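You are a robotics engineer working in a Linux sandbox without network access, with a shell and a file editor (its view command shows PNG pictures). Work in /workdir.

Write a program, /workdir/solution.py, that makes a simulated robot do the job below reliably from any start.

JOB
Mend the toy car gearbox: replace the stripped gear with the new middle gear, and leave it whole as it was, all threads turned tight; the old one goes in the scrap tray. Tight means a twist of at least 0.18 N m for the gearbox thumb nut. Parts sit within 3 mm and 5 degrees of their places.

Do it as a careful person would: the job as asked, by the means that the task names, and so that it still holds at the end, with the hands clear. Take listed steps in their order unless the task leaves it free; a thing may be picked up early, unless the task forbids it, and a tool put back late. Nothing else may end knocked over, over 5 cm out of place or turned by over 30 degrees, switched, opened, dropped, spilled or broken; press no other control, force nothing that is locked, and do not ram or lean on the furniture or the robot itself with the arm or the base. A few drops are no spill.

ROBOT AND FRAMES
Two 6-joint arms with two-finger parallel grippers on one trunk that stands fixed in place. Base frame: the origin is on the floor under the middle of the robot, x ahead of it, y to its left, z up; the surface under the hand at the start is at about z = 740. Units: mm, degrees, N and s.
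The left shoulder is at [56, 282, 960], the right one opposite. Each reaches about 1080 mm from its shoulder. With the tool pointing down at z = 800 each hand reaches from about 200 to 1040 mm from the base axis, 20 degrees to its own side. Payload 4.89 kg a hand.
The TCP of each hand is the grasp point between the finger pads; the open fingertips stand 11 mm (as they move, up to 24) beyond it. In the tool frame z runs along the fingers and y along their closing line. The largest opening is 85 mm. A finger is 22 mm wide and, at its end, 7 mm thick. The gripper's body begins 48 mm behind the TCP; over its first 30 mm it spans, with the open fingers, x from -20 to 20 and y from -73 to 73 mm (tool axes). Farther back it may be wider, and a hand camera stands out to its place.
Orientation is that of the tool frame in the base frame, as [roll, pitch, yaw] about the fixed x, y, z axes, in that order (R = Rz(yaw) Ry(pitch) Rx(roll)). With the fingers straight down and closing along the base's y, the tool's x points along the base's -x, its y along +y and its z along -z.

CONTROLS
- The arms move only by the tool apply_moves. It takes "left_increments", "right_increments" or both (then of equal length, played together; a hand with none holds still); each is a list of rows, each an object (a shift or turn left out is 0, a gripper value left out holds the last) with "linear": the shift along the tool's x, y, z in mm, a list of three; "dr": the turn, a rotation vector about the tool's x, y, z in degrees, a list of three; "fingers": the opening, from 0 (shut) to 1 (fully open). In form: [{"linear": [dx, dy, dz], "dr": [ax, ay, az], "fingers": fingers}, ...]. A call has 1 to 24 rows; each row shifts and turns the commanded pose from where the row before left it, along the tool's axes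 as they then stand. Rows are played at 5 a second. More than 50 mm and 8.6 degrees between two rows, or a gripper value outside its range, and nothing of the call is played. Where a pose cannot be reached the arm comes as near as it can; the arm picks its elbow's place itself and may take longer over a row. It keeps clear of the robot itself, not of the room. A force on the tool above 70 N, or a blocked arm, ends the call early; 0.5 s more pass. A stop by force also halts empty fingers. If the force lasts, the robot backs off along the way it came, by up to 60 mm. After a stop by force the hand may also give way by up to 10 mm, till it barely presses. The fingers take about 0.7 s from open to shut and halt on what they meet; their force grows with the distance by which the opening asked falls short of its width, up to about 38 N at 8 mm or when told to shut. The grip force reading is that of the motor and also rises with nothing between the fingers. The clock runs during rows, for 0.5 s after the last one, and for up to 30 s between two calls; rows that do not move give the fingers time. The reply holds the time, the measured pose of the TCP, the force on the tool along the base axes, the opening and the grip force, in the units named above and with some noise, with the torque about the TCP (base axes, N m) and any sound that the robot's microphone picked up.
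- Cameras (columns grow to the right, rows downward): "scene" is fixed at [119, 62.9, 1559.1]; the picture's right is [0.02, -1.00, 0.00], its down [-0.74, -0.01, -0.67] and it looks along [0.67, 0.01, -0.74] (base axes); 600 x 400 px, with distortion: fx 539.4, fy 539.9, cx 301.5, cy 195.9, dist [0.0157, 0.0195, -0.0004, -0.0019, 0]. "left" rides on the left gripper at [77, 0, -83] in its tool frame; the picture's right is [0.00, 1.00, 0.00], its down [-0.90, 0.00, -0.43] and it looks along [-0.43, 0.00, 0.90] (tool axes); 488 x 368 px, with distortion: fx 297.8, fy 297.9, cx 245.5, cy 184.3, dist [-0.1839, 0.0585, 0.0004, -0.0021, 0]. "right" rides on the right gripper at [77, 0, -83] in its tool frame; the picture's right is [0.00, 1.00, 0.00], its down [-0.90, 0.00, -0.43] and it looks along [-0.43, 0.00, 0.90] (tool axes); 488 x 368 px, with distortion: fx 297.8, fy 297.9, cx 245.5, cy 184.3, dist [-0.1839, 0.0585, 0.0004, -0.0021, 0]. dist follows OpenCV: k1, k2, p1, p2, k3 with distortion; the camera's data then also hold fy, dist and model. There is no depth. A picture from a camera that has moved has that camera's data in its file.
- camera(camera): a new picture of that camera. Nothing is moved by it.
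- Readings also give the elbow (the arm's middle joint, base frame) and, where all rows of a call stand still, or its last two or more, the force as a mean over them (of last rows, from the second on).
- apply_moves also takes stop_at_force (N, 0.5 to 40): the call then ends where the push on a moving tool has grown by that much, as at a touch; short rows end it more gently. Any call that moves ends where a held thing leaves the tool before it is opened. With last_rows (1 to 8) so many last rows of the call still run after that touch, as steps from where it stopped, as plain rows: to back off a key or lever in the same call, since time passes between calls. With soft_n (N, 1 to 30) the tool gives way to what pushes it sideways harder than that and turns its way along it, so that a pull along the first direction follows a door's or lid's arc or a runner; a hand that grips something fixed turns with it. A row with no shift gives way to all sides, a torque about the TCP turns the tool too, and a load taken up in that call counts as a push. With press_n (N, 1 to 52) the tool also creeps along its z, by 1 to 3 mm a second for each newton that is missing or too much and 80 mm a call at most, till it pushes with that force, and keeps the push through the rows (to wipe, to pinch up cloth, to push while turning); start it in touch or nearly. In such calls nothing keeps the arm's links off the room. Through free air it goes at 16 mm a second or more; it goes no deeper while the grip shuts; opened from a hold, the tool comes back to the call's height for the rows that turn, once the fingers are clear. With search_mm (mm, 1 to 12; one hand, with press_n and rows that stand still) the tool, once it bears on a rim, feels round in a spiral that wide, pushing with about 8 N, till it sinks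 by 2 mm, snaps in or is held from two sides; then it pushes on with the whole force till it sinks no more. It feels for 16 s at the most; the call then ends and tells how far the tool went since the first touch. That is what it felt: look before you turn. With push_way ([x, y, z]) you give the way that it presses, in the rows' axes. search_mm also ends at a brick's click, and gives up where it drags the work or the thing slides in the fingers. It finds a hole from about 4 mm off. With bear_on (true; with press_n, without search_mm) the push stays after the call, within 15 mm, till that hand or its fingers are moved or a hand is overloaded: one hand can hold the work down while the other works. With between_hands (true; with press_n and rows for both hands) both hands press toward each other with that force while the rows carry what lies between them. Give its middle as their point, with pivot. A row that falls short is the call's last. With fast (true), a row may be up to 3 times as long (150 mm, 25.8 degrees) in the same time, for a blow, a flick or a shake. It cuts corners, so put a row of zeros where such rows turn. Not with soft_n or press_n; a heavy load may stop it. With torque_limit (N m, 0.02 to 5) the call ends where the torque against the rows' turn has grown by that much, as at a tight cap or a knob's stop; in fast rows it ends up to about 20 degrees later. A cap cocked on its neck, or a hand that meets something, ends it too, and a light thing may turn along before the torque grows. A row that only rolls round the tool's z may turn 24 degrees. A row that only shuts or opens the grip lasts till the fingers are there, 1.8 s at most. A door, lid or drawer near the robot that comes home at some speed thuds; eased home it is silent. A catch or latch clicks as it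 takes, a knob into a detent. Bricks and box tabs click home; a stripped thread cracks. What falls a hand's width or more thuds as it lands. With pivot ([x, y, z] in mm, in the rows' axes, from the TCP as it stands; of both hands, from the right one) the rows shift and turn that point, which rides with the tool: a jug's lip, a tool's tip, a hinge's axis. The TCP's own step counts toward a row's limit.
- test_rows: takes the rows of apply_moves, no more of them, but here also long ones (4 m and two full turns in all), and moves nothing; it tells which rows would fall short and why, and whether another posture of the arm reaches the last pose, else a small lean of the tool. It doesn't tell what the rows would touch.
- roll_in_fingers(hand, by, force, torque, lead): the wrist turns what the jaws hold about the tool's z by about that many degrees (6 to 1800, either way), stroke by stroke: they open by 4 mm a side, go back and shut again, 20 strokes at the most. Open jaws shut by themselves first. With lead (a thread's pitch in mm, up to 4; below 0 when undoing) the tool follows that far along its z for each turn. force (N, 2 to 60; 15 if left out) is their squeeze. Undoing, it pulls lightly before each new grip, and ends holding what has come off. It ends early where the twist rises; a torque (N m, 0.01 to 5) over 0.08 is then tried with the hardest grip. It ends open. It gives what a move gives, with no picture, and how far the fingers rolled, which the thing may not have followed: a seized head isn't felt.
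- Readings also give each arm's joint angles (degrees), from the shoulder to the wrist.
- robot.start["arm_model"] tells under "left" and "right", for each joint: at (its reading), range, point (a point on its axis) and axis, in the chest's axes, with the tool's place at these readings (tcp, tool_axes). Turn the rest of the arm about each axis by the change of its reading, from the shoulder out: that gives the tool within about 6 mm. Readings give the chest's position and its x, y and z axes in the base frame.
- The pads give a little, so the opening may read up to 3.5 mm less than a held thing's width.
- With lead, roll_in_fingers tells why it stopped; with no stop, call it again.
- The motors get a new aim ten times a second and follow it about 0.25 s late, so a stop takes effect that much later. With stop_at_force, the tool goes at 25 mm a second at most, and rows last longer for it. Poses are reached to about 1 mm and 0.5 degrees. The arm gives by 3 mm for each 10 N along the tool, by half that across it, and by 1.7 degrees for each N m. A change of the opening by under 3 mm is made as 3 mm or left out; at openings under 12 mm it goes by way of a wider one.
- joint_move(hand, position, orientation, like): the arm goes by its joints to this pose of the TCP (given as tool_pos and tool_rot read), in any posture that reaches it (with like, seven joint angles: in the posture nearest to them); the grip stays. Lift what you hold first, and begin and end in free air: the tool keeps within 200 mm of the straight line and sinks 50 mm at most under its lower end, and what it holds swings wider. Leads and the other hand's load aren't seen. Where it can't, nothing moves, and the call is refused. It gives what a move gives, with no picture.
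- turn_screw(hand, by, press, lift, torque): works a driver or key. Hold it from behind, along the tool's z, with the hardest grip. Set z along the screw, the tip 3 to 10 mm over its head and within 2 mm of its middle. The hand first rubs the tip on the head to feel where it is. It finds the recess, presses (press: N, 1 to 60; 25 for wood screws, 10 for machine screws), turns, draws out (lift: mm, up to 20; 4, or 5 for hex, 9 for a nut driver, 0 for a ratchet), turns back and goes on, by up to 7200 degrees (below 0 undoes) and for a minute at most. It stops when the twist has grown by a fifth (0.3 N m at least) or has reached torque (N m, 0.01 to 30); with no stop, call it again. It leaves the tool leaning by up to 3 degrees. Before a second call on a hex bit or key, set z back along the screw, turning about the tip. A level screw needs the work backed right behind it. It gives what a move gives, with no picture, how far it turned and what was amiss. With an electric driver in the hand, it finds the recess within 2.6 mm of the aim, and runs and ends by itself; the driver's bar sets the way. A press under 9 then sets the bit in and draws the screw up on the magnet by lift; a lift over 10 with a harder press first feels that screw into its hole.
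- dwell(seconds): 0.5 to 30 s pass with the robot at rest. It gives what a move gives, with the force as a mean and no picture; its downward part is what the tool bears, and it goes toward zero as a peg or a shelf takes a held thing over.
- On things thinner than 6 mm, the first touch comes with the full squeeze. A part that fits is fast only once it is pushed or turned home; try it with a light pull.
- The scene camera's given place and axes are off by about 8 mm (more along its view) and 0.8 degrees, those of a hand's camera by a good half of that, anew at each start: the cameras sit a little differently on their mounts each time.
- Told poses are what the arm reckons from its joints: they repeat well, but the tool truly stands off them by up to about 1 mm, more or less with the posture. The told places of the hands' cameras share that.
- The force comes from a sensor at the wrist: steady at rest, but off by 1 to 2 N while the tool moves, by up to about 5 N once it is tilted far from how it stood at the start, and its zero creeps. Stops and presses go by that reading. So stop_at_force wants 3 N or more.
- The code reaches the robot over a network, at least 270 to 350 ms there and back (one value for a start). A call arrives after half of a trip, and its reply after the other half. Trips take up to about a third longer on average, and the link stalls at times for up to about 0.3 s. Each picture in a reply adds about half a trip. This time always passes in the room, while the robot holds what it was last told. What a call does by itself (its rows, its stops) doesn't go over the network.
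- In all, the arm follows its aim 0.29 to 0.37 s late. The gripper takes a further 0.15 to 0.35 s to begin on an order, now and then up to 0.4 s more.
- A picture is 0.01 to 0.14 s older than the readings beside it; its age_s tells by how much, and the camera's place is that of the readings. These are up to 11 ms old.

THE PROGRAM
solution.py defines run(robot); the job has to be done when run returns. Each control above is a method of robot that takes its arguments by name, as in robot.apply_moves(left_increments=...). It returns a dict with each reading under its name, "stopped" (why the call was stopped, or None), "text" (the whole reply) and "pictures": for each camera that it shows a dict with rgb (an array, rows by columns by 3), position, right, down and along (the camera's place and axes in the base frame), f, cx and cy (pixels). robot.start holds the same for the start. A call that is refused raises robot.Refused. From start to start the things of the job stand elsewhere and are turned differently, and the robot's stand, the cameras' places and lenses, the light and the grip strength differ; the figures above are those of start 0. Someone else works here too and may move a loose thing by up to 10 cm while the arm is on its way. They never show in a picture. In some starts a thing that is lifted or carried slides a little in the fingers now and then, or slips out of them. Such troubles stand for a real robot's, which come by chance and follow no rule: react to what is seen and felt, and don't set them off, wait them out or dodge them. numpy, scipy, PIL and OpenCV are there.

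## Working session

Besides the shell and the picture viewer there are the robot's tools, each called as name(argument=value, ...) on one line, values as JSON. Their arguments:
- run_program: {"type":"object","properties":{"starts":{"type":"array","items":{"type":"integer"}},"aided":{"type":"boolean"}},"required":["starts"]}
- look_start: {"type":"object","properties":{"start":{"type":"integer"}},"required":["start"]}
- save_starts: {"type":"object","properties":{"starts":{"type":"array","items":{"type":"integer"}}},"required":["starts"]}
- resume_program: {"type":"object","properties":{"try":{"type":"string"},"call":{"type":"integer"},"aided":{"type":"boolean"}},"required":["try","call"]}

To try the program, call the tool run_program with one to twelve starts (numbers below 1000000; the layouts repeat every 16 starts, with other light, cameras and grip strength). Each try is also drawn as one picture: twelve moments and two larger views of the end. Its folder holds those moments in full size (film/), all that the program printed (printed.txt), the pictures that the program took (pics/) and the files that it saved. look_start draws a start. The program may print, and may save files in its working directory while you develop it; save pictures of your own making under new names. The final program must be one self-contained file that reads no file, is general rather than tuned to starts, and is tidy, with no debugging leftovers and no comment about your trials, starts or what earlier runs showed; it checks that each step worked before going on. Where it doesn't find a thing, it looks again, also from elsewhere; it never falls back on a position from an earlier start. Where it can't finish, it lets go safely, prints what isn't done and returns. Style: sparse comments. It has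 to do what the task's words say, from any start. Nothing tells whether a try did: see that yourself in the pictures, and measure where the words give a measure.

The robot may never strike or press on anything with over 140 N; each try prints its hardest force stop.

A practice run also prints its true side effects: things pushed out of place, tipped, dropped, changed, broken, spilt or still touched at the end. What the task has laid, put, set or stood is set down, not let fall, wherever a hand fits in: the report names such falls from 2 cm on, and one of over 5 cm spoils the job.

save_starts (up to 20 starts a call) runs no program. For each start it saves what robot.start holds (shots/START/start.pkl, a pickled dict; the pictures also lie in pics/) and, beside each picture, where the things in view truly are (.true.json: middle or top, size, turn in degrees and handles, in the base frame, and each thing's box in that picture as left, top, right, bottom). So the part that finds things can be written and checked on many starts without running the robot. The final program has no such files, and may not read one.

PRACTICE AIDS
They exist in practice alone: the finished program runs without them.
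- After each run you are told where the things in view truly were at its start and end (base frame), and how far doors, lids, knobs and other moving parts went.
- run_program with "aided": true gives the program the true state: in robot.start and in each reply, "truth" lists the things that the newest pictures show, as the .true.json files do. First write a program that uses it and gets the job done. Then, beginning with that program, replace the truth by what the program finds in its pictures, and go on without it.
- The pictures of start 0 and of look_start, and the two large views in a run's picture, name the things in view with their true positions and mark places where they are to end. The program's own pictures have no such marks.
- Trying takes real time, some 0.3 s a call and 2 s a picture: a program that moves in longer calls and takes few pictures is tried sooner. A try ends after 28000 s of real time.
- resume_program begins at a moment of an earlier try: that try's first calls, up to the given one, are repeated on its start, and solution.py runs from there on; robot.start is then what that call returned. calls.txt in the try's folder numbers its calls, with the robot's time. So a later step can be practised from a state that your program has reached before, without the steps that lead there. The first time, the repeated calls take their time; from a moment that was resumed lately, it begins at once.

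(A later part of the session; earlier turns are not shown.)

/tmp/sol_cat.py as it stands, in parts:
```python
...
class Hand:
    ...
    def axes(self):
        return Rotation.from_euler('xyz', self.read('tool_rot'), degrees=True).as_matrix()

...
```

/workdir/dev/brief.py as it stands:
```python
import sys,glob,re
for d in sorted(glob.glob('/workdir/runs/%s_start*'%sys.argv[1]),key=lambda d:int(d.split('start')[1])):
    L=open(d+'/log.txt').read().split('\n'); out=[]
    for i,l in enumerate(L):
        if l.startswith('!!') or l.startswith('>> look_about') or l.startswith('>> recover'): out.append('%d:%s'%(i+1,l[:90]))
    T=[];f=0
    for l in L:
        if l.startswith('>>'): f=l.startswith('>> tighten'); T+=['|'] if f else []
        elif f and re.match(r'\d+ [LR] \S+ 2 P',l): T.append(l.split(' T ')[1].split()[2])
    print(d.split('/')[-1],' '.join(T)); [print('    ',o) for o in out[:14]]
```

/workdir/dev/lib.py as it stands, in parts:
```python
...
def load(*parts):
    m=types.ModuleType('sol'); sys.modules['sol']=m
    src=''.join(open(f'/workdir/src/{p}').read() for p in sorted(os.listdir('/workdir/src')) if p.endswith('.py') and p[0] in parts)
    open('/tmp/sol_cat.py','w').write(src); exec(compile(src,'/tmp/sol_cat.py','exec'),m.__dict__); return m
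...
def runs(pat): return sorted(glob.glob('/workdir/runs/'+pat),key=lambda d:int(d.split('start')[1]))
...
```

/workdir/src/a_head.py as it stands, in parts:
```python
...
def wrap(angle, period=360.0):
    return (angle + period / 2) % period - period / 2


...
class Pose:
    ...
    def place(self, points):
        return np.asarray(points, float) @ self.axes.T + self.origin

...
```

run_program(starts=[0,1,3,4,5,6,7,8,9,10,11,12], aided=true)

```text
start 0: the program ran to its end; ended at 821 s after 299 calls; force stops 0; side effects: none; picture: runs/020_start0/film.png
truly, at the start (base frame, mm): gearbox base middle [814.0, 2.0, 766.0], turned -131.0 degrees; middle gear middle [865.0, 165.0, 750.0], turned -5.0 degrees; drive gear middle [781.0, -36.0, 782.0], turned -131.0 degrees; gearbox cover middle [814.0, 2.0, 793.0], turned -131.0 degrees; gearbox thumb nut middle [784.0, 28.0, 793.0], turned -131.0 degrees; gearbox thumb nut middle [844.0, -25.0, 793.0], turned -131.0 degrees; scrap tray inside top [622.0, 128.0, 744.0], turned -15.0 degrees; scrap tray middle [622.0, 128.0, 751.0], turned -15.0 degrees; gearbox leaflet middle [899.0, -187.0, 873.0], turned -130.0 degrees
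truly, at the end (base frame, mm): gearbox base middle [815.0, 4.0, 766.0], turned -133.0 degrees; drive gear middle [780.0, -33.0, 782.0], turned -119.0 degrees; gearbox cover middle [815.0, 4.0, 793.0], turned -133.0 degrees; gearbox thumb nut middle [785.0, 31.0, 793.0], turned -26.0 degrees; gearbox thumb nut middle [843.0, -24.0, 793.0], turned 68.0 degrees; stripped gear middle [622.0, 128.0, 754.0], turned -123.0 degrees; scrap tray inside top [622.0, 128.0, 744.0], turned -15.0 degrees

start 1: the program ran to its end; ended at 766 s after 297 calls; force stops 0; side effects: none; picture: runs/020_start1/film.png
truly, at the start (base frame, mm): gearbox base middle [631.0, -186.0, 766.0], turned -113.0 degrees; middle gear middle [707.0, 95.0, 750.0], turned 117.0 degrees; drive gear middle [612.0, -233.0, 782.0], turned -113.0 degrees; gearbox cover middle [631.0, -186.0, 793.0], turned -113.0 degrees; gearbox thumb nut middle [594.0, -171.0, 793.0], turned -113.0 degrees; gearbox thumb nut middle [668.0, -202.0, 793.0], turned -113.0 degrees; scrap tray inside top [389.0, -134.0, 744.0], turned -135.0 degrees; scrap tray middle [389.0, -134.0, 751.0], turned -135.0 degrees; gearbox leaflet middle [861.0, -337.0, 873.0], turned -123.0 degrees; circuit breaker middle [880.0, 75.0, 777.0], turned -135.0 degrees; circuit breaker middle [911.0, 115.0, 777.0], turned -135.0 degrees
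truly, at the end (base frame, mm): gearbox base middle [635.0, -180.0, 766.0], turned -111.0 degrees; middle gear middle [630.0, -192.0, 768.0], turned 30.0 degrees; drive gear middle [617.0, -227.0, 782.0], turned -99.0 degrees; gearbox cover middle [636.0, -179.0, 793.0], turned -112.0 degrees; gearbox thumb nut middle [598.0, -166.0, 793.0], turned -3.0 degrees; gearbox thumb nut middle [672.0, -195.0, 793.0], turned 7.0 degrees; stripped gear middle [390.0, -134.0, 754.0], turned -93.0 degrees; scrap tray inside top [389.0, -134.0, 744.0], turned -135.0 degrees

start 3: the program ran to its end; ended at 840 s after 313 calls; force stops 0; side effects: none; picture: runs/020_start3/film.png
truly, at the start (base frame, mm): gearbox base middle [736.0, 18.0, 766.0], turned 44.0 degrees; middle gear middle [807.0, -141.0, 750.0], turned -28.0 degrees; drive gear middle [773.0, 54.0, 782.0], turned 44.0 degrees; gearbox cover middle [736.0, 18.0, 793.0], turned 44.0 degrees; gearbox thumb nut middle [765.0, -10.0, 793.0], turned 44.0 degrees; gearbox thumb nut middle [709.0, 48.0, 793.0], turned 44.0 degrees; scrap tray inside top [930.0, 120.0, 744.0], turned 90.0 degrees; earth leakage switch middle [610.0, -420.0, 777.0], turned 90.0 degrees; scrap tray middle [930.0, 120.0, 751.0], turned 90.0 degrees; circuit breaker middle [730.0, -375.0, 777.0], turned 90.0 degrees; gearbox leaflet middle [461.0, -48.0, 873.0], turned 97.0 degrees; circuit breaker middle [737.0, -425.0, 777.0], turned 90.0 degrees; blank module middle [612.0, -490.0, 773.0], turned 90.0 degrees; circuit breaker middle [732.0, -475.0, 777.0], turned 90.0 degrees; main switch middle [615.0, -560.0, 777.0], turned 90.0 degrees
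truly, at the end (base frame, mm): gearbox base middle [728.0, 16.0, 766.0], turned 48.0 degrees; drive gear middle [763.0, 53.0, 782.0], turned -31.0 degrees; gearbox cover middle [728.0, 15.0, 793.0], turned 48.0 degrees; gearbox thumb nut middle [759.0, -11.0, 793.0], turned 160.0 degrees; gearbox thumb nut middle [699.0, 43.0, 793.0], turned -120.0 degrees; stripped gear middle [910.0, 131.0, 754.0], turned 63.0 degrees; scrap tray inside top [930.0, 120.0, 744.0], turned 90.0 degrees; fuse box leaflet middle [411.0, -795.0, 873.0], turned 90.0 degrees; blank module middle [612.0, -490.0, 773.0], turned 90.0 degrees; main switch middle [615.0, -560.0, 777.0], turned 90.0 degrees; earth leakage switch middle [610.0, -420.0, 777.0], turned 90.0 degrees

start 4: the program ran to its end; ended at 786 s after 297 calls; force stops 0; side effects: none; picture: runs/020_start4/film.png
truly, at the start (base frame, mm): gearbox base middle [623.0, -90.0, 766.0], turned 170.0 degrees; middle gear middle [783.0, 35.0, 750.0], turned 103.0 degrees; drive gear middle [573.0, -81.0, 782.0], turned 170.0 degrees; gearbox cover middle [623.0, -90.0, 793.0], turned 170.0 degrees; gearbox thumb nut middle [629.0, -50.0, 793.0], turned 170.0 degrees; gearbox thumb nut middle [615.0, -129.0, 793.0], turned 170.0 degrees; scrap tray inside top [389.0, -64.0, 744.0], turned -135.0 degrees; gearbox leaflet middle [819.0, -237.0, 873.0], turned -134.0 degrees; scrap tray middle [389.0, -64.0, 751.0], turned -135.0 degrees
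truly, at the end (base frame, mm): gearbox base middle [627.0, -92.0, 766.0], turned 168.0 degrees; middle gear middle [615.0, -89.0, 768.0], turned 90.0 degrees; drive gear middle [578.0, -82.0, 782.0], turned 168.0 degrees; gearbox cover middle [628.0, -93.0, 793.0], turned 168.0 degrees; gearbox thumb nut middle [635.0, -53.0, 793.0], turned -93.0 degrees; gearbox thumb nut middle [618.0, -131.0, 793.0], turned -76.0 degrees; stripped gear middle [390.0, -64.0, 754.0], turned 177.0 degrees; scrap tray inside top [389.0, -64.0, 744.0], turned -135.0 degrees
the thumb nut slipped out of the fingers; trying again

start 5: the program ran to its end; ended at 849 s after 314 calls; force stops 0; side effects: none; picture: runs/020_start5/film.png
truly, at the start (base frame, mm): gearbox base middle [829.0, -23.0, 766.0], turned -85.0 degrees; middle gear middle [870.0, 186.0, 750.0], turned 147.0 degrees; drive gear middle [833.0, -74.0, 782.0], turned -85.0 degrees; gearbox cover middle [829.0, -23.0, 793.0], turned -85.0 degrees; gearbox thumb nut middle [789.0, -27.0, 793.0], turned -85.0 degrees; gearbox thumb nut middle [869.0, -21.0, 793.0], turned -85.0 degrees; scrap tray inside top [620.0, -170.0, 744.0], turned -90.0 degrees; scrap tray middle [620.0, -170.0, 751.0], turned -90.0 degrees; circuit breaker middle [820.0, 325.0, 777.0], turned -90.0 degrees; circuit breaker middle [813.0, 375.0, 777.0], turned -90.0 degrees; circuit breaker middle [818.0, 425.0, 777.0], turned -90.0 degrees
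truly, at the end (base frame, mm): gearbox base middle [826.0, -21.0, 766.0], turned -83.0 degrees; first gear middle [823.0, 4.0, 758.0], turned -82.0 degrees; middle gear middle [828.0, -34.0, 768.0], turned 94.0 degrees; drive gear middle [833.0, -72.0, 782.0], turned -70.0 degrees; gearbox cover middle [826.0, -21.0, 793.0], turned -83.0 degrees; gearbox thumb nut middle [787.0, -27.0, 793.0], turned 29.0 degrees; gearbox thumb nut middle [866.0, -17.0, 793.0], turned 30.0 degrees; stripped gear middle [619.0, -171.0, 754.0], turned -93.0 degrees; scrap tray inside top [620.0, -170.0, 744.0], turned -90.0 degrees

start 6: the program ran to its end; ended at 801 s after 294 calls; force stops 0; side effects: none; picture: runs/020_start6/film.png
truly, at the start (base frame, mm): gearbox base middle [696.0, -126.0, 766.0], turned -104.0 degrees; middle gear middle [690.0, 135.0, 750.0], turned 168.0 degrees; drive gear middle [684.0, -176.0, 782.0], turned -104.0 degrees; gearbox cover middle [696.0, -126.0, 793.0], turned -104.0 degrees; gearbox thumb nut middle [657.0, -118.0, 793.0], turned -104.0 degrees; gearbox thumb nut middle [734.0, -137.0, 793.0], turned -104.0 degrees; scrap tray inside top [495.0, -28.0, 744.0], turned -135.0 degrees; scrap tray middle [495.0, -28.0, 751.0], turned -135.0 degrees; gearbox leaflet middle [930.0, -219.0, 873.0], turned -139.0 degrees
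truly, at the end (base frame, mm): gearbox base middle [698.0, -123.0, 766.0], turned -104.0 degrees; middle gear middle [695.0, -135.0, 768.0], turned 115.0 degrees; drive gear middle [686.0, -172.0, 782.0], turned -90.0 degrees; gearbox cover middle [698.0, -122.0, 793.0], turned -103.0 degrees; gearbox thumb nut middle [659.0, -114.0, 793.0], turned 5.0 degrees; gearbox thumb nut middle [737.0, -133.0, 793.0], turned 97.0 degrees; stripped gear middle [495.0, -28.0, 754.0], turned -93.0 degrees; scrap tray inside top [495.0, -28.0, 744.0], turned -135.0 degrees

start 7: the program ran to its end; ended at 812 s after 298 calls; force stops 0; side effects: none; picture: runs/020_start7/film.png
truly, at the start (base frame, mm): gearbox base middle [678.0, -59.0, 766.0], turned -163.0 degrees; middle gear middle [599.0, 88.0, 750.0], turned 171.0 degrees; drive gear middle [629.0, -74.0, 782.0], turned -163.0 degrees; gearbox cover middle [678.0, -59.0, 793.0], turned -163.0 degrees; gearbox thumb nut middle [665.0, -21.0, 793.0], turned -163.0 degrees; gearbox thumb nut middle [689.0, -97.0, 793.0], turned -163.0 degrees; scrap tray inside top [460.0, 7.0, 744.0], turned -135.0 degrees; scrap tray middle [460.0, 7.0, 751.0], turned -135.0 degrees; gearbox leaflet middle [881.0, -176.0, 873.0], turned -138.0 degrees
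truly, at the end (base frame, mm): gearbox base middle [682.0, -58.0, 766.0], turned -163.0 degrees; middle gear middle [669.0, -62.0, 768.0], turned -163.0 degrees; drive gear middle [633.0, -73.0, 782.0], turned -164.0 degrees; gearbox cover middle [681.0, -58.0, 793.0], turned -163.0 degrees; gearbox thumb nut middle [669.0, -20.0, 793.0], turned 28.0 degrees; gearbox thumb nut middle [693.0, -97.0, 793.0], turned 40.0 degrees; stripped gear middle [460.0, 7.0, 754.0], turned -147.0 degrees; scrap tray inside top [460.0, 7.0, 744.0], turned -135.0 degrees

start 8: the program ran to its end; ended at 813 s after 297 calls; force stops 0; side effects: none; picture: runs/020_start8/film.png
truly, at the start (base frame, mm): gearbox base middle [555.0, -163.0, 766.0], turned -103.0 degrees; middle gear middle [685.0, 18.0, 750.0], turned 151.0 degrees; drive gear middle [544.0, -212.0, 782.0], turned -103.0 degrees; gearbox cover middle [555.0, -163.0, 793.0], turned -103.0 degrees; gearbox thumb nut middle [516.0, -155.0, 793.0], turned -103.0 degrees; gearbox thumb nut middle [594.0, -173.0, 793.0], turned -103.0 degrees; scrap tray inside top [389.0, -64.0, 744.0], turned -135.0 degrees; gearbox leaflet middle [866.0, -203.0, 873.0], turned -129.0 degrees; scrap tray middle [389.0, -64.0, 751.0], turned -135.0 degrees
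truly, at the end (base frame, mm): gearbox base middle [552.0, -159.0, 766.0], turned -103.0 degrees; middle gear middle [549.0, -172.0, 768.0], turned 76.0 degrees; drive gear middle [540.0, -209.0, 782.0], turned -92.0 degrees; gearbox cover middle [552.0, -159.0, 793.0], turned -103.0 degrees; gearbox thumb nut middle [513.0, -151.0, 793.0], turned 72.0 degrees; gearbox thumb nut middle [591.0, -170.0, 793.0], turned 9.0 degrees; stripped gear middle [389.0, -64.0, 754.0], turned -78.0 degrees; scrap tray inside top [389.0, -64.0, 744.0], turned -135.0 degrees

start 9: the program ran to its end; ended at 785 s after 291 calls; force stops 0; side effects: none; picture: runs/020_start9/film.png
truly, at the start (base frame, mm): gearbox base middle [657.0, 51.0, 766.0], turned 149.0 degrees; middle gear middle [771.0, 178.0, 750.0], turned -65.0 degrees; drive gear middle [614.0, 78.0, 782.0], turned 149.0 degrees; gearbox cover middle [657.0, 51.0, 793.0], turned 149.0 degrees; gearbox thumb nut middle [677.0, 86.0, 793.0], turned 149.0 degrees; gearbox thumb nut middle [636.0, 18.0, 793.0], turned 149.0 degrees; scrap tray inside top [424.0, -28.0, 744.0], turned -135.0 degrees; scrap tray middle [424.0, -28.0, 751.0], turned -135.0 degrees; circuit breaker middle [946.0, 221.0, 777.0], turned -135.0 degrees; circuit breaker middle [916.0, 180.0, 777.0], turned -135.0 degrees
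truly, at the end (base frame, mm): gearbox base middle [662.0, 49.0, 766.0], turned 148.0 degrees; drive gear middle [619.0, 75.0, 782.0], turned 148.0 degrees; gearbox cover middle [663.0, 49.0, 793.0], turned 148.0 degrees; gearbox thumb nut middle [683.0, 83.0, 793.0], turned -82.0 degrees; gearbox thumb nut middle [641.0, 15.0, 793.0], turned -76.0 degrees; stripped gear middle [424.0, -29.0, 754.0], turned 138.0 degrees; scrap tray inside top [424.0, -28.0, 744.0], turned -135.0 degrees

start 10: the program ran to its end; ended at 833 s after 316 calls; force stops 0; side effects: none; picture: runs/020_start10/film.png
truly, at the start (base frame, mm): gearbox base middle [731.0, -7.0, 766.0], turned 150.0 degrees; middle gear middle [811.0, 130.0, 750.0], turned 176.0 degrees; drive gear middle [686.0, 19.0, 782.0], turned 150.0 degrees; gearbox cover middle [731.0, -7.0, 793.0], turned 150.0 degrees; gearbox thumb nut middle [750.0, 28.0, 793.0], turned 150.0 degrees; gearbox thumb nut middle [710.0, -41.0, 793.0], turned 150.0 degrees; scrap tray inside top [495.0, -28.0, 744.0], turned -135.0 degrees; gearbox leaflet middle [957.0, -199.0, 873.0], turned -153.0 degrees; scrap tray middle [495.0, -28.0, 751.0], turned -135.0 degrees
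truly, at the end (base frame, mm): gearbox base middle [735.0, -8.0, 766.0], turned 149.0 degrees; first gear middle [756.0, -22.0, 758.0], turned 147.0 degrees; middle gear middle [723.0, -2.0, 768.0], turned 6.0 degrees; drive gear middle [691.0, 18.0, 782.0], turned -123.0 degrees; gearbox cover middle [735.0, -9.0, 793.0], turned 148.0 degrees; gearbox thumb nut middle [755.0, 26.0, 793.0], turned -120.0 degrees; gearbox thumb nut middle [713.0, -42.0, 793.0], turned -99.0 degrees; stripped gear middle [495.0, -28.0, 754.0], turned 162.0 degrees; scrap tray inside top [495.0, -28.0, 744.0], turned -135.0 degrees

start 11: the program ran to its end; ended at 800 s after 301 calls; force stops 0; side effects: none; picture: runs/020_start11/film.png
truly, at the start (base frame, mm): gearbox base middle [650.0, -221.0, 766.0], turned -140.0 degrees; middle gear middle [732.0, -73.0, 750.0], turned 56.0 degrees; drive gear middle [611.0, -253.0, 782.0], turned -140.0 degrees; gearbox cover middle [650.0, -221.0, 793.0], turned -140.0 degrees; gearbox thumb nut middle [624.0, -191.0, 793.0], turned -140.0 degrees; gearbox thumb nut middle [675.0, -252.0, 793.0], turned -140.0 degrees; scrap tray inside top [583.0, -39.0, 744.0], turned -65.0 degrees; gearbox leaflet middle [858.0, -341.0, 873.0], turned -140.0 degrees; scrap tray middle [583.0, -39.0, 751.0], turned -65.0 degrees
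truly, at the end (base frame, mm): gearbox base middle [654.0, -220.0, 766.0], turned -139.0 degrees; middle gear middle [645.0, -229.0, 768.0], turned 41.0 degrees; drive gear middle [616.0, -254.0, 782.0], turned -140.0 degrees; gearbox cover middle [655.0, -220.0, 793.0], turned -139.0 degrees; gearbox thumb nut middle [627.0, -191.0, 793.0], turned -34.0 degrees; gearbox thumb nut middle [680.0, -251.0, 793.0], turned 62.0 degrees; stripped gear middle [584.0, -39.0, 754.0], turned -123.0 degrees; scrap tray inside top [583.0, -39.0, 744.0], turned -65.0 degrees

start 12: the program ran to its end; ended at 839 s after 315 calls; force stops 0; side effects: none; picture: runs/020_start12/film.png
truly, at the start (base frame, mm): gearbox base middle [650.0, -52.0, 766.0], turned -151.0 degrees; middle gear middle [877.0, 39.0, 750.0], turned -146.0 degrees; drive gear middle [605.0, -76.0, 782.0], turned -151.0 degrees; gearbox cover middle [650.0, -52.0, 793.0], turned -151.0 degrees; gearbox thumb nut middle [630.0, -17.0, 793.0], turned -151.0 degrees; gearbox thumb nut middle [669.0, -87.0, 793.0], turned -151.0 degrees; scrap tray inside top [460.0, -134.0, 744.0], turned -135.0 degrees; scrap tray middle [460.0, -134.0, 751.0], turned -135.0 degrees
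truly, at the end (base frame, mm): gearbox base middle [659.0, -49.0, 766.0], turned -162.0 degrees; first gear middle [683.0, -41.0, 758.0], turned -160.0 degrees; middle gear middle [647.0, -53.0, 768.0], turned 94.0 degrees; drive gear middle [610.0, -64.0, 782.0], turned -178.0 degrees; gearbox cover middle [659.0, -49.0, 793.0], turned -162.0 degrees; gearbox thumb nut middle [646.0, -11.0, 793.0], turned -49.0 degrees; gearbox thumb nut middle [670.0, -87.0, 793.0], turned -46.0 degrees; stripped gear middle [460.0, -134.0, 754.0], turned -153.0 degrees; scrap tray inside top [460.0, -134.0, 744.0], turned -135.0 degrees
```

```bash
cd /workdir && python3 dev/brief.py 020; grep -h "\['" runs/020_*/log.txt | grep -v camera | cut -c1-300 | head; grep -n "stopped" runs/020_*/log.txt | grep -v "changed by as much\|torque grew" | cut -c1-260 | head -20
```

```text
020_start0 | 0.2 0.3 | 0.13 0.16 0.24 0.37
020_start1 | 0.14 0.19 0.3 | 0.25 0.35
020_start3 | 0.18 0.29 | 0.16 0.16 0.29
020_start4 | 0.21 0.3 | 0.21 0.1 0.24 0.27
     126:!! touch_down Dropped('the thumb nut slipped out of the fingers')
     127:!! set_aside Dropped('the thumb nut slipped out of the fingers')
     128:>> recover right thumb nut
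     130:>> look_about right thumb nut
020_start5 | 0.22 0.31 | 0.22 0.33
020_start6 | 0.23 0.31 | 0.24 0.34
     381:>> look_about right gearbox
020_start7 | 0.19 0.28 | 0.04 0.19 0.27
020_start8 | 0.15 0.22 0.3 | 0.18 0.14 0.29
     380:>> look_about right gearbox
020_start9 | 0.22 0.34 | 0.22 0.28
020_start10 | 0.22 0.32 | 0.2 0.3
020_start11 | 0.21 0.32 | 0.22 0.18 0.2 0.38
020_start12 | 0.29 0.39 | 0.08 0.25 0.35
runs/020_start4/log.txt:129:101 R 296.5 5 P 491.7 -20.8 843.7 R -179.9 0.0 -35.5 F 0.0 0.5 -0.3 T -0.1 0.0 0.01 gap 0.0 28.7 stopped in row 2 (right hand): the held thing left the tool; the commanded pose is now the measured one 
```

View /workdir/runs/020_start3/film.png

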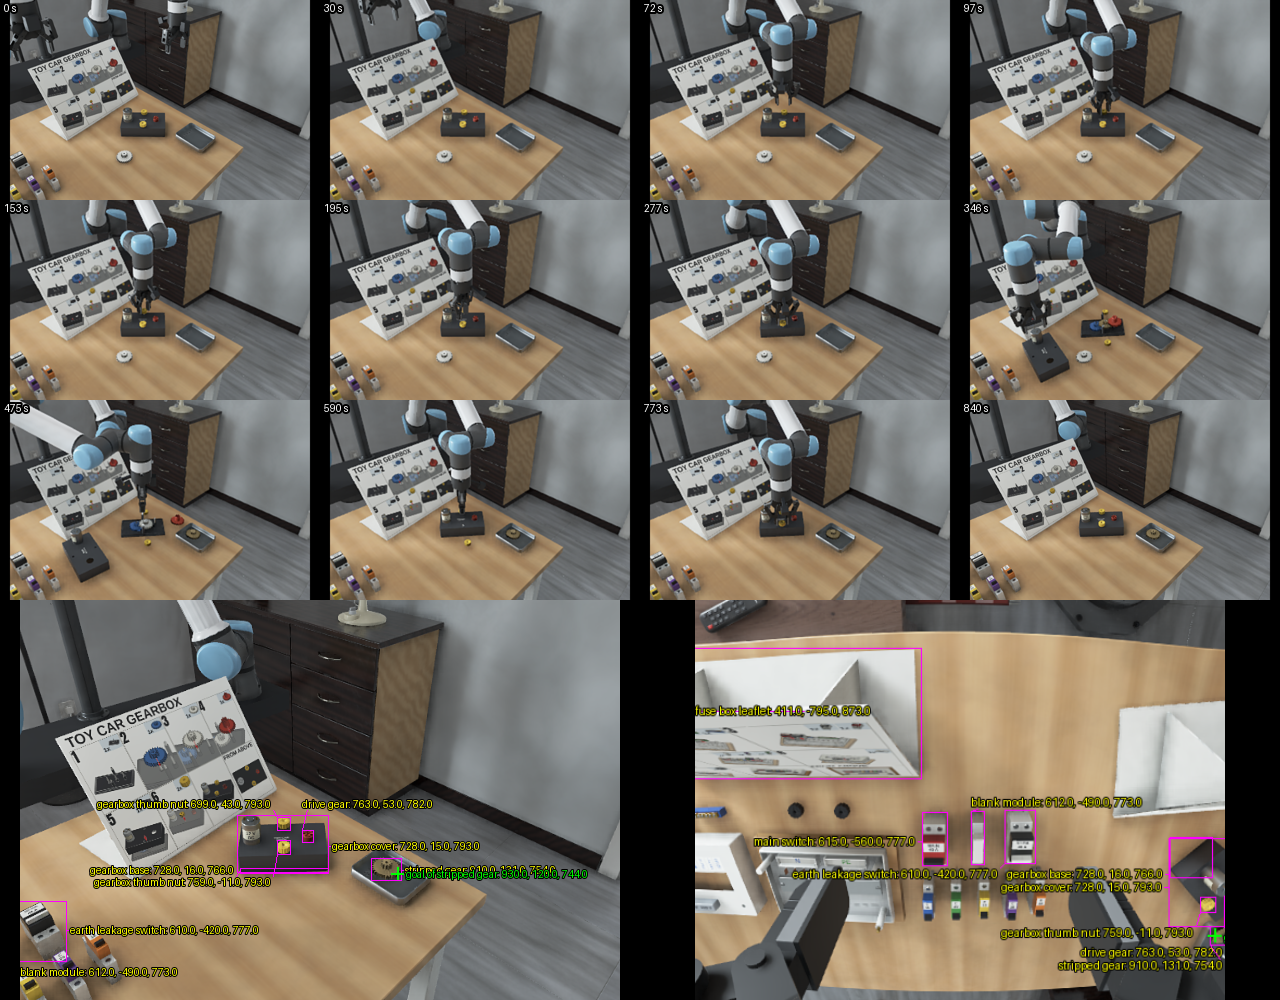

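```bash
cd /workdir && for s in 3 5 10 12; do echo "== $s"; grep ">>" runs/020_start$s/log.txt | sed 's/>> //; s/left/L/; s/right/R/; s/thumb //' | awk '{printf "%s|", $0}' | sed 's/let_go [LR]|//g; s/lift [^|]*|//g'; echo; done; sed -n 118,140p runs/020_start4/log.txt | cut -c1-420; sed -n 372,392p runs/020_start6/log.txt | cut -c1-200
```

```text
== 3
survey |calibrate L|unscrew nut|take_hold L nut|set_aside L|touch_down L|unscrew nut|take_hold L nut|set_aside L|touch_down L|take_hold L cover|set_aside L|touch_down L|take_hold L drive gear|set_aside L|touch_down L|scrap |take_hold L stripped gear|touch_down L|put_in new gear|take_hold R new gear|calibrate R|touch_down R|inspect R gearbox|put_in drive gear|take_hold L drive gear|touch_down L|inspect L gearbox|put_in cover|take_hold L cover|touch_down L|inspect L gearbox|put_in nut|take_hold L nut|touch_down L|run_down L nut|tighten L nut|inspect L gearbox|put_in nut|take_hold L nut|touch_down L|run_down L nut|tighten L nut|inspect L gearbox|
== 5
survey |calibrate R|unscrew nut|take_hold R nut|set_aside R|touch_down R|unscrew nut|take_hold R nut|set_aside R|touch_down R|take_hold R cover|set_aside R|touch_down R|take_hold R drive gear|set_aside R|touch_down R|scrap |take_hold R stripped gear|touch_down R|put_in new gear|take_hold L new gear|calibrate L|touch_down L|inspect L gearbox|put_in drive gear|take_hold R drive gear|touch_down R|inspect R gearbox|put_in cover|take_hold R cover|touch_down R|inspect R gearbox|put_in nut|take_hold R nut|touch_down R|run_down R nut|tighten R nut|inspect R gearbox|put_in nut|take_hold R nut|touch_down R|run_down R nut|tighten R nut|inspect R gearbox|
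== 10
survey |calibrate R|unscrew nut|take_hold R nut|set_aside R|touch_down R|unscrew nut|take_hold R nut|set_aside R|touch_down R|take_hold R cover|set_aside R|touch_down R|take_hold R drive gear|set_aside R|touch_down R|scrap |take_hold R stripped gear|touch_down R|put_in new gear|take_hold L new gear|calibrate L|touch_down L|inspect L gearbox|put_in drive gear|take_hold R drive gear|touch_down R|inspect R gearbox|put_in cover|take_hold R cover|touch_down R|inspect R gearbox|put_in nut|take_hold R nut|touch_down R|run_down R nut|tighten R nut|inspect R gearbox|put_in nut|take_hold R nut|touch_down R|run_down R nut|tighten R nut|inspect R gearbox|
== 12
survey |calibrate R|unscrew nut|take_hold R nut|set_aside R|touch_down R|unscrew nut|take_hold R nut|set_aside R|touch_down R|take_hold R cover|set_aside R|touch_down R|take_hold R drive gear|set_aside R|touch_down R|scrap |take_hold R stripped gear|touch_down R|put_in new gear|take_hold L new gear|calibrate L|touch_down L|inspect L gearbox|put_in drive gear|take_hold R drive gear|touch_down R|inspect R gearbox|put_in cover|take_hold R cover|touch_down R|inspect R gearbox|put_in nut|take_hold R nut|touch_down R|run_down R nut|tighten R nut|inspect R gearbox|put_in nut|take_hold R nut|touch_down R|run_down R nut|tighten R nut|inspect R gearbox|
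96 R 285.4 14 P 629.8 -50.4 821.7 R 179.8 0.1 9.6 F -0.2 -0.2 -0.2 T -0.01 0.01 0.01 gap 25.2 35.7  
97 R 287.4 5 P 629.6 -50.4 825.3 R 179.8 0.1 9.4 F 0.03 -0.34 -0.13 T 0.06 -0.01 0.0 gap 25.2 35.7  
>> lift right thumb nut
98 R 289.0 3 P 629.4 -50.5 833.4 R 179.8 0.1 9.4 F -0.1 0.0 -0.9 T 0.01 -0.01 0.0 gap 25.2 35.2  
>> set_aside right
99 R 293.8 17 P 491.8 -20.7 780.3 R -180.0 0.1 -35.5 F 0.7 0.2 -0.2 T -0.03 0.1 0.01 gap 24.4 0.5  
>> touch_down right
100 R 295.3 9 P 492.0 -20.7 780.8 R -180.0 0.1 -35.5 F 0.0 0.2 0.6 T -0.02 0.0 0.01 gap 0.0 25.9 stopped in row 3 (right hand): the force on the tool changed by as much as was asked; the commanded pose now lies on the row's line, as far along as the tool got 
!! touch_down Dropped('the thumb nut slipped out of the fingers')
!! set_aside Dropped('the thumb nut slipped out of the fingers')
>> recover right thumb nut
101 R 296.5 5 P 491.7 -20.8 843.7 R -179.9 0.0 -35.5 F 0.0 0.5 -0.3 T -0.1 0.0 0.01 gap 0.0 28.7 stopped in row 2 (right hand): the held thing left the tool; the commanded pose is now the measured one 
>> look_about right thumb nut
102 R 302.1 18 P 491.6 -21.1 979.6 R -179.9 0.2 -150.6 F 0.1 -0.2 -0.3 T 0.02 0.02 0.01 gap 85.2 0.0  
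103 camera right [('rbox base', 624, -90, 766, 171, 0), ('ddle gear', 783, 35, 750, 103, 0), ('rive gear', 574, -82, 782, 171, 0), ('box cover', 624, -90, 793, 171, 0), ('thumb nut', 492, -21, 748, -70, 0), ('thumb nut', 587, -187, 748, -67, 0), ('crap tray', 389, -64, 751, -135, 0)]
    search NUT -> (488.1 -20.6 740.0 y-44.9 t0.0) score 0.81
    fit NUT (491.1 -21.4 740.0 y-44.9 t0.0) -> (491.2 -21.6 740.0 y-44.9 t0.0) share 1.00
    fit NUT (491.3 -21.4 740.0 y-44.9 t0.0) -> (491.2 -21.6 740.0 y-44.9 t0.0) share 1.00
>> take_hold right cover
104 R 307.2 14 P 684.9 -100.7 859.2 R 179.9 -0.2 170.1 F -0.2 0.4 0.0 T -0.07 -0.03 0.03 gap 58.4 0.0  
105 camera right [('rbox base', 624, -90, 766, 171, 0), ('ddle gear', 783, 35, 750, 103, 0), ('rive gear', 574, -82, 782, 171, 0), ('box cover', 624, -90, 793, 171, 0), ('thumb nut', 492, -21, 748, -70, 0), ('thumb nut', 587, -187, 748, -67, 0), ('crap tray', 389, -64, 751, -135, 0)]
    search COVERED_BOX -> (627.0 -88.0 740.0 y170.2 t0.0) score 0.34
    fit COVERED_BOX (627.0 -88.0 740.0 y170.2 t0.0) -> (624.3 -89.8 740.0 y170.4 t0.0) share 0.86
250 R 660.3 3 P 587.7 -131.9 769.4 R 180.0 0.1 -149.9 F 0.94 -0.45 -0.31 T 0.12 0.13 0.01 gap 25.6 37.2  
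>> lift right thumb nut
251 R 661.9 3 P 587.6 -132.1 777.6 R 180.0 0.1 -149.9 F 1.2 -0.6 -0.9 T 0.09 0.17 -0.01 gap 25.6 36.7  
252 R 665.1 11 P 658.7 -114.2 827.8 R 179.9 -0.2 -147.6 F 1.4 -0.3 -0.9 T 0.04 0.19 0.02 gap 25.6 36.9  
253 camera right [('rbox base', 697, -124, 766, -102, 0), ('ddle gear', 694, -136, 768, 117, 0), ('rive gear', 687, -174, 782, -89, 0), ('box cover', 697, -123, 793, -102, 0), ('thumb nut', 658, -114,
    fit NUT (658.9 -114.0 798.4 y-42.6 t0.3) -> (658.8 -114.0 798.4 y-42.6 t0.2) share 0.58
    search COVERED_BOX -> (692.1 -122.8 740.0 y-96.4 t0.0) score 0.47
    fit COVERED_BOX (692.1 -122.8 740.0 y-96.4 t0.0) -> (695.8 -123.7 740.0 y-99.7 t0.0) share 0.34
    fit COVERED_BOX (698.1 -122.8 740.0 y-102.4 t0.0) -> (698.0 -123.2 740.0 y-102.5 t0.0) share 0.48
>> look_about right gearbox
254 R 669.1 13 P 698.5 -123.0 979.1 R -180.0 -0.1 -165.9 F 1.2 -0.6 -0.8 T 0.07 0.18 -0.02 gap 25.6 37.0  
255 camera right [('rbox base', 697, -124, 766, -102, 0), ('ddle gear', 694, -136, 768, 117, 0), ('rive gear', 687, -174, 782, -89, 0), ('box cover', 697, -123, 793, -102, 0), ('thumb nut', 698, -123,
    fit NUT (698.7 -122.9 949.7 y-60.9 t0.1) -> (698.8 -122.6 949.8 y-60.9 t0.2) share 0.42
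    search COVERED_BOX -> (696.1 -122.8 740.0 y-102.4 t0.0) score 0.67
    fit COVERED_BOX (696.1 -122.8 740.0 y-102.4 t0.0) -> (698.2 -122.6 740.0 y-102.4 t0.0) share 0.62
    fit COVERED_BOX (698.1 -122.8 740.0 y-102.4 t0.0) -> (698.2 -122.6 740.0 y-102.4 t0.0) share 0.62
256 R 671.9 6 P 659.1 -114.3 939.3 R 180.0 -0.1 -162.5 F 1.5 -0.7 -0.1 T 0.11 0.21 0.01 gap 25.6 36.8  
257 camera right [('rbox base', 697, -124, 766, -102, 0), ('ddle gear', 694, -136, 768, 117, 0), ('rive gear', 687, -174, 782, -89, 0), ('box cover', 697, -123, 793, -102, 0), ('thumb nut', 659, -115,
    fit NUT (659.4 -113.9 910.0 y-57.5 t0.2) -> (659.2 -114.2 909.9 y-57.5 t0.1) share 0.45
    search COVERED_BOX -> (696.2 -124.6 740.0 y-102.4 t0.0) score 0.57
    fit COVERED_BOX (696.2 -124.6 740.0 y-102.4 t0.0) -> (698.1 -123.1 740.0 y-102.4 t0.0) share 0.62
```

```bash
cd /workdir && cat > dev/held.py <<'E'
import sys; sys.path.insert(0,'/workdir/dev'); from lib import *
m=load(*'abcdef')
N={'new gear':('middle gear',10),'drive gear':('drive gear',14),'cover':('gearbox cover',47),'thumb nut':('gearbox thumb nut',8.5),'stripped gear':('stripped gear',10)}
for d in runs(sys.argv[1]+'_*'):
    S=pickle.load(open(d+'/shots.pkl','rb')); out=[]
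    for x in S:
        if 'held' not in x or not x['truth']: continue
        h=x['cam']; tool=m.Pose(np.array(x['read'][h+'_tool_pos']),m.Rotation.from_euler('xyz',x['read'][h+'_tool_rot'],degrees=True).as_matrix())
        p=tool@m.Pose(*x['grip']); name,dz=N[x['held']]; c=p.place([0,0,dz])
        T=[t for t in x['truth'] if t['name']==name]
        if not T: out.append(x['held'][:5]+' unseen'); continue
        t=min(T,key=lambda t:np.linalg.norm(t['centre']-c)); e=tool.axes.T@(t['centre']-c)
        out.append('%s %.0f %.0f %.0f t%d'%(x['held'][:3],*e,t['tilt'])+(' y%.0f'%m.wrap(t['yaw']-p.yaw,m.TOOTH) if 'nut' not in name and 'strip' not in name else ''))
    print(d.split('/')[-1],' | '.join(out))
E
python3 dev/held.py 020; python3 dev/held.py 017
```

```text
020_start0 str -0 -0 0 t1 | new 1 0 -1 t1 y-0 | dri 0 -0 -1 t0 y-0 | cov 0 -0 1 t0 y-0 | thu 1 0 0 t0 | thu -0 -0 -1 t0
020_start1 str -0 -0 0 t0 | new -1 1 1 t0 y1 | dri -0 0 -0 t1 y1 | cov -1 -0 1 t1 y0 | thu 0 1 -0 t0 | thu 0 1 0 t1
020_start3 str -0 -0 -0 t0 | new 0 -1 -0 t0 y0 | dri 1 -0 0 t0 y1 | cov -0 0 0 t0 y-0 | thu 0 -0 -0 t0 | thu -1 -1 -1 t0
020_start4 str -0 -1 0 t0 | new 1 -0 0 t0 y1 | dri -0 -0 -0 t0 y0 | cov -1 -0 1 t0 y0 | thu 0 -0 -0 t1 | thu -0 -0 1 t0
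020_start5 str 1 -0 -0 t0 | new -0 0 0 t0 y0 | dri 1 -1 -0 t0 y-1 | cov -1 -0 1 t0 y-0 | thu 1 0 0 t0 | thu 0 -0 -0 t0
020_start6 str 0 1 0 t0 | new -0 -0 0 t0 y0 | dri -0 -0 0 t0 y0 | cov -1 -1 0 t0 y1 | thu 1 -0 0 t0 | thu 1 1 -0 t0 | thu 1 0 0 t0 | thu 1 -1 0 t0
020_start7 str -0 0 0 t0 | new 0 -0 -0 t0 y-0 | dri 0 0 0 t0 y-0 | cov -1 1 5 t3 y-0 | thu 1 0 0 t0 | thu 1 1 0 t0
020_start8 str 1 -1 0 t0 | new 1 -0 -0 t0 y0 | dri 1 -1 0 t0 y-0 | cov -1 0 1 t0 y0 | thu 0 -1 0 t0 | thu -0 -0 -0 t0 | thu -0 -0 0 t0 | thu 0 -1 -0 t0
020_start9 str -0 0 0 t0 | new 0 0 0 t0 y0 | dri -0 -0 0 t1 y1 | cov -1 -0 1 t0 y1 | thu -0 0 -0 t0 | thu -0 -0 -0 t0
020_start10 str 1 -0 -2 t0 | new -0 0 0 t0 y-0 | dri -1 0 0 t0 y0 | cov -0 0 1 t0 y-0 | thu 1 -0 0 t0 | thu -0 1 0 t0
020_start11 str -0 -0 0 t1 | new 1 -0 -0 t0 y-1 | dri -0 -0 -1 t0 y-0 | cov -0 0 0 t0 y1 | thu 0 1 -0 t0 | thu 0 0 -0 t0
020_start12 str -1 0 0 t0 | new 1 -0 -0 t0 y1 | dri -0 0 -0 t0 y-0 | cov -1 0 1 t0 y-0 | thu 0 0 -0 t0 | thu 0 0 0 t0
017_start0 str 0 0 1 t0 | new -0 -0 -1 t0 y0 | dri 0 -1 -0 t0 y-0 | cov -0 -1 1 t0 y0 | thu 1 -0 -0 t0
017_start1 str -0 0 -0 t0 | new -0 1 -1 t0 y1 | dri -0 0 0 t1 y0 | cov -2 -0 1 t0 y1 | thu -0 0 1 t0
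017_start2 str -0 -0 -0 t0 | new -1 0 -0 t0 y1 | new -2 -0 -0 t0 y0 | dri 1 -0 0 t0 y0 | cov -1 1 1 t0 y1 | thu 0 0 -0 t0
017_start4 str -0 -0 -0 t0 | new 1 0 1 t0 y1 | dri 0 -1 1 t0 y0 | cov -1 -0 1 t0 y1 | thu -0 -1 -0 t0
```

```bash
cd /workdir && cat > dev/moves.py <<'E'
import sys; sys.path.insert(0,'/workdir/dev'); from lib import *
for d in runs(sys.argv[1]+'_*'):
    S=pickle.load(open(d+'/shots.pkl','rb')); last={}; out=[]
    for x in S:
        for t in x['truth'] or []:
            n=t['name']
            if n not in ('gearbox base','middle gear','scrap tray','gearbox leaflet','gearbox cover','drive gear','stripped gear') or 'centre' not in t: continue
            c=np.array(t['centre'])
            if n in last:
                c0,y0=last[n]; dd=np.linalg.norm(c-c0)
                low=lambda c: c[2]<{'gearbox cover':789,'drive gear':758}.get(n,756 if 'gear' in n.split() else 999)
                if low(c) and low(c0) and (dd>7 or abs((t['yaw']-y0+180)%360-180)>6): out.append('#%d %s: %s %.0fmm %.0fdeg'%(x['n'],x['tag'],n,dd,(t['yaw']-y0+180)%360-180))
            last[n]=(c,t['yaw'])
    if out: print(d.split('/')[-1],out)
E
python3 dev/moves.py 020; python3 dev/moves.py 017;  awk '/>> put_in cover/{f=1} />> put_in thumb/{f=0} f' runs/020_start7/log.txt | cut -c1-200; awk '/>> put_in new/{f=1} />> put_in drive/{f=0} f' runs/017_start2/log.txt | cut -c1-200 | tail -32
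```

```text
020_start5 ['#180 take_hold right drive gear: drive gear 77mm 0deg']
020_start12 ['#264 inspect right gearbox: gearbox base 9mm -9deg']
017_start2 ['#159 take_hold right new gear: middle gear 88mm 0deg', '#218 take_hold left cover: gearbox cover 9mm 1deg', '#376 inspect left gearbox: gearbox base 71mm -119deg']
>> put_in cover
>> take_hold right cover
187 R 497.1 17 P 750.1 103.6 854.5 R -179.7 -0.2 123.7 F 0.0 0.1 1.5 T 0.02 -0.02 -0.01 gap 58.5 0.1  
188 camera right [('rbox base', 679, -60, 766, -162, 0), ('irst gear', 703, -51, 758, -162, 0), ('ddle gear', 667, -64, 768, -162, 0), ('rive gear', 631, -76, 782, -162, 0), ('box cover', 716, 156, 78
    search COVER -> (739.5 113.8 740.0 y123.5 t0.0) score 0.58
    fit COVER (739.5 113.8 740.0 y123.5 t0.0) -> (735.6 125.9 740.0 y123.5 t0.0) share 0.57
    fit COVER (715.5 155.8 740.0 y123.5 t0.0) -> (715.0 157.0 740.0 y123.5 t0.0) share 0.80
189 R 499.1 2 P 749.7 104.5 854.7 R -179.7 -0.2 123.7 F 0.2 -0.3 0.6 T 0.05 0.01 -0.02 gap 58.5 0.1  
190 R 501.8 8 P 749.8 104.5 826.3 R 179.8 0.0 123.7 F 0.01 0.01 1.35 T 0.03 0.03 -0.01 gap 58.5 0.0  
191 R 504.2 7 P 749.8 104.3 812.6 R 179.8 0.0 123.7 F -0.25 -0.19 1.75 T 0.05 -0.03 -0.02 gap 58.5 0.1  
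192 R 506.4 3 P 749.7 104.3 812.7 R 179.8 0.0 123.7 F -0.31 -0.2 2.0 T 0.11 -0.08 0.03 gap 36.7 32.4  
>> lift right cover
193 R 508.0 3 P 750.0 104.7 820.3 R 179.8 0.1 123.7 F 0.3 0.1 -2.2 T -0.07 -0.01 -0.04 gap 36.7 32.1  
194 R 512.7 18 P 739.7 -39.2 878.6 R -179.9 0.1 -161.5 F 0.4 -0.2 -1.6 T 0.06 -0.03 -0.03 gap 36.7 32.3  
195 camera right [('rbox base', 679, -60, 766, -162, 0), ('ddle gear', 667, -64, 768, -162, 0), ('rive gear', 631, -76, 782, -162, 0), ('box cover', 681, -58, 848, -162, 3), ('thumb nut', 660, 44, 748
    fit COVER (680.0 -59.3 805.8 y-161.7 t0.3) -> (680.2 -59.3 804.9 y-161.5 t0.3) share 0.37
196 R 514.7 2 P 739.0 -39.1 877.9 R -179.9 0.1 -161.5 F 0.6 0.4 -2.1 T 0.0 0.01 -0.02 gap 36.7 32.6  
>> touch_down right
197 R 520.6 24 P 738.6 -38.9 830.3 R -180.0 -0.2 -161.5 F 0.3 -0.1 -1.7 T 0.06 -0.02 -0.01 gap 36.7 32.6  
198 R 523.2 9 P 738.4 -39.2 818.8 R -180.0 -0.3 -161.5 F 0.17 -0.07 2.42 T -0.02 0.0 -0.01 gap 36.7 32.5 stopped in row 9 (right hand): the force on the tool changed by as much as was asked; the comma
>> let_go right
199 R 525.2 3 P 738.5 -39.3 818.8 R -180.0 -0.2 -161.5 F 0.14 -0.21 0.96 T 0.04 0.03 -0.01 gap 58.0 0.0  
200 R 527.1 4 P 738.3 -39.2 861.1 R -180.0 -0.2 -161.5 F 0.1 -0.7 1.0 T 0.11 0.0 -0.01 gap 58.5 0.1  
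>> inspect right gearbox
201 R 529.6 4 P 679.4 -59.4 869.8 R -180.0 -0.2 -161.5 F 0.0 0.0 1.0 T 0.01 0.01 -0.02 gap 85.2 0.0  
202 camera right [('rbox base', 680, -59, 766, -162, 0), ('ddle gear', 668, -64, 768, -162, 0), ('rive gear', 632, -75, 782, -162, 0), ('box cover', 679, -59, 793, -162, 0), ('thumb nut', 660, 44, 748
    search COVERED_BOX -> (679.3 -59.5 740.0 y-161.5 t0.0) score 0.78
    fit COVERED_BOX (679.3 -59.5 740.0 y-161.5 t0.0) -> (679.4 -58.6 740.0 y-161.7 t0.0) share 0.75
    fit COVERED_BOX (679.3 -59.5 740.0 y-161.5 t0.0) -> (679.4 -58.6 740.0 y-161.7 t0.0) share 0.75
>> lift right new gear
169 R 468.8 3 P 694.5 -242.8 781.7 R 180.0 0.0 -45.2 F -1.0 -0.5 -0.7 T 0.09 -0.14 -0.01 gap 22.6 32.8  
170 R 474.7 24 P 668.5 -8.6 833.3 R 179.9 -0.1 -13.5 F -0.5 0.2 -0.9 T -0.01 -0.08 0.02 gap 22.6 32.9  
171 R 476.8 5 P 662.6 38.3 833.0 R 179.8 -0.1 -7.3 F -0.6 0.2 -0.5 T -0.01 -0.08 -0.02 gap 22.6 32.6  
172 camera right [('rbox base', 675, 40, 766, -174, 0), ('irst gear', 700, 43, 758, -174, 0), ('ddle gear', 662, 38, 809, 122, 0), ('rive gear', 516, 36, 754, -174, 0), ('box cover', 676, 188, 786, -1
    fit NEW_GEAR (663.0 38.1 798.5 y82.7 t0.2) -> (663.1 38.5 798.6 y82.7 t0.3) share 0.62
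    search OPEN_BOX -> (672.1 41.4 740.0 y-174.1 t0.0) score 0.62
    fit OPEN_BOX (672.1 41.4 740.0 y-174.1 t0.0) -> (676.2 39.5 740.0 y-174.1 t0.0) share 0.96
    fit OPEN_BOX (676.1 39.4 740.0 y-174.1 t0.0) -> (676.2 39.5 740.0 y-174.1 t0.0) share 0.96
173 R 478.8 2 P 662.6 38.2 833.0 R 179.8 -0.1 -6.8 F -0.1 -0.4 -0.1 T 0.07 -0.02 -0.02 gap 22.6 32.7  
>> touch_down right
174 R 482.3 24 P 663.6 38.2 812.8 R 179.8 -0.1 -6.8 F -0.7 0.6 -0.2 T -0.06 -0.1 -0.03 gap 22.6 33.1 stopped in row 13 (right hand): the force on the tool changed by as much as was asked; the commande
175 R 484.4 5 P 663.3 38.2 833.6 R 179.8 -0.1 -6.8 F -0.7 0.0 -0.9 T 0.04 -0.11 0.01 gap 22.6 33.0  
176 R 486.0 3 P 663.0 37.4 834.1 R 179.8 -0.1 -6.8 F -0.5 0.5 -0.7 T -0.04 -0.08 0.0 gap 22.6 32.6  
177 camera right [('rbox base', 676, 40, 766, -174, 0), ('irst gear', 700, 43, 758, -174, 0), ('ddle gear', 662, 38, 810, 122, 0), ('rive gear', 516, 36, 754, -174, 0), ('box cover', 676, 188, 786, -1
    fit NEW_GEAR (663.5 37.6 799.7 y83.2 t0.3) -> (663.4 37.9 799.9 y83.1 t0.4) share 0.65
    search OPEN_BOX -> (674.2 39.5 740.0 y-174.1 t0.0) score 0.61
    fit OPEN_BOX (674.2 39.5 740.0 y-174.1 t0.0) -> (677.0 39.5 740.0 y-174.1 t0.0) share 0.96
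    fit OPEN_BOX (676.2 39.5 740.0 y-174.1 t0.0) -> (677.0 39.5 740.0 y-174.1 t0.0) share 0.96
178 R 488.1 2 P 663.5 38.4 834.0 R 179.8 -0.1 -6.8 F -0.2 0.0 -0.6 T 0.04 -0.03 -0.01 gap 22.6 33.0  
179 R 489.6 2 P 663.6 37.4 833.7 R -179.8 0.1 -7.2 F -0.6 -0.3 -0.1 T 0.05 -0.1 0.0 gap 22.6 32.6  
>> touch_down right
180 R 495.2 24 P 663.4 37.5 792.5 R -179.8 0.1 -7.2 F -1.47 -0.06 4.01 T -0.02 -0.05 0.01 gap 22.6 33.0 stopped in row 24 (right hand): the force on the tool changed by as much as was asked; the comma
>> let_go right
181 R 497.4 3 P 663.4 37.5 792.5 R -179.8 0.1 -7.2 F -0.53 0.3 0.34 T 0.01 -0.09 0.0 gap 35.5 0.1  
182 R 499.3 4 P 663.3 37.5 834.5 R -179.8 0.1 -7.2 F -0.6 0.2 -1.0 T 0.0 -0.11 -0.01 gap 35.5 0.0  
>> inspect right gearbox
183 R 502.3 7 P 677.0 38.9 871.5 R -179.9 0.1 -39.4 F -0.6 -0.5 -0.4 T 0.1 -0.07 -0.01 gap 85.0 0.0  
184 camera right [('rbox base', 676, 40, 766, -174, 0), ('irst gear', 701, 43, 758, -174, 0), ('ddle gear', 663, 38, 768, 121, 0), ('rive gear', 516, 36, 754, -174, 0), ('box cover', 676, 188, 786, -1
    search OPEN_BOX -> (677.0 41.5 740.0 y-174.1 t0.0) score 0.77
    fit OPEN_BOX (677.0 41.5 740.0 y-174.1 t0.0) -> (677.0 39.6 740.0 y-174.2 t0.0) share 0.98
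    fit OPEN_BOX (677.0 39.5 740.0 y-174.1 t0.0) -> (677.0 39.6 740.0 y-174.2 t0.0) share 0.98
```

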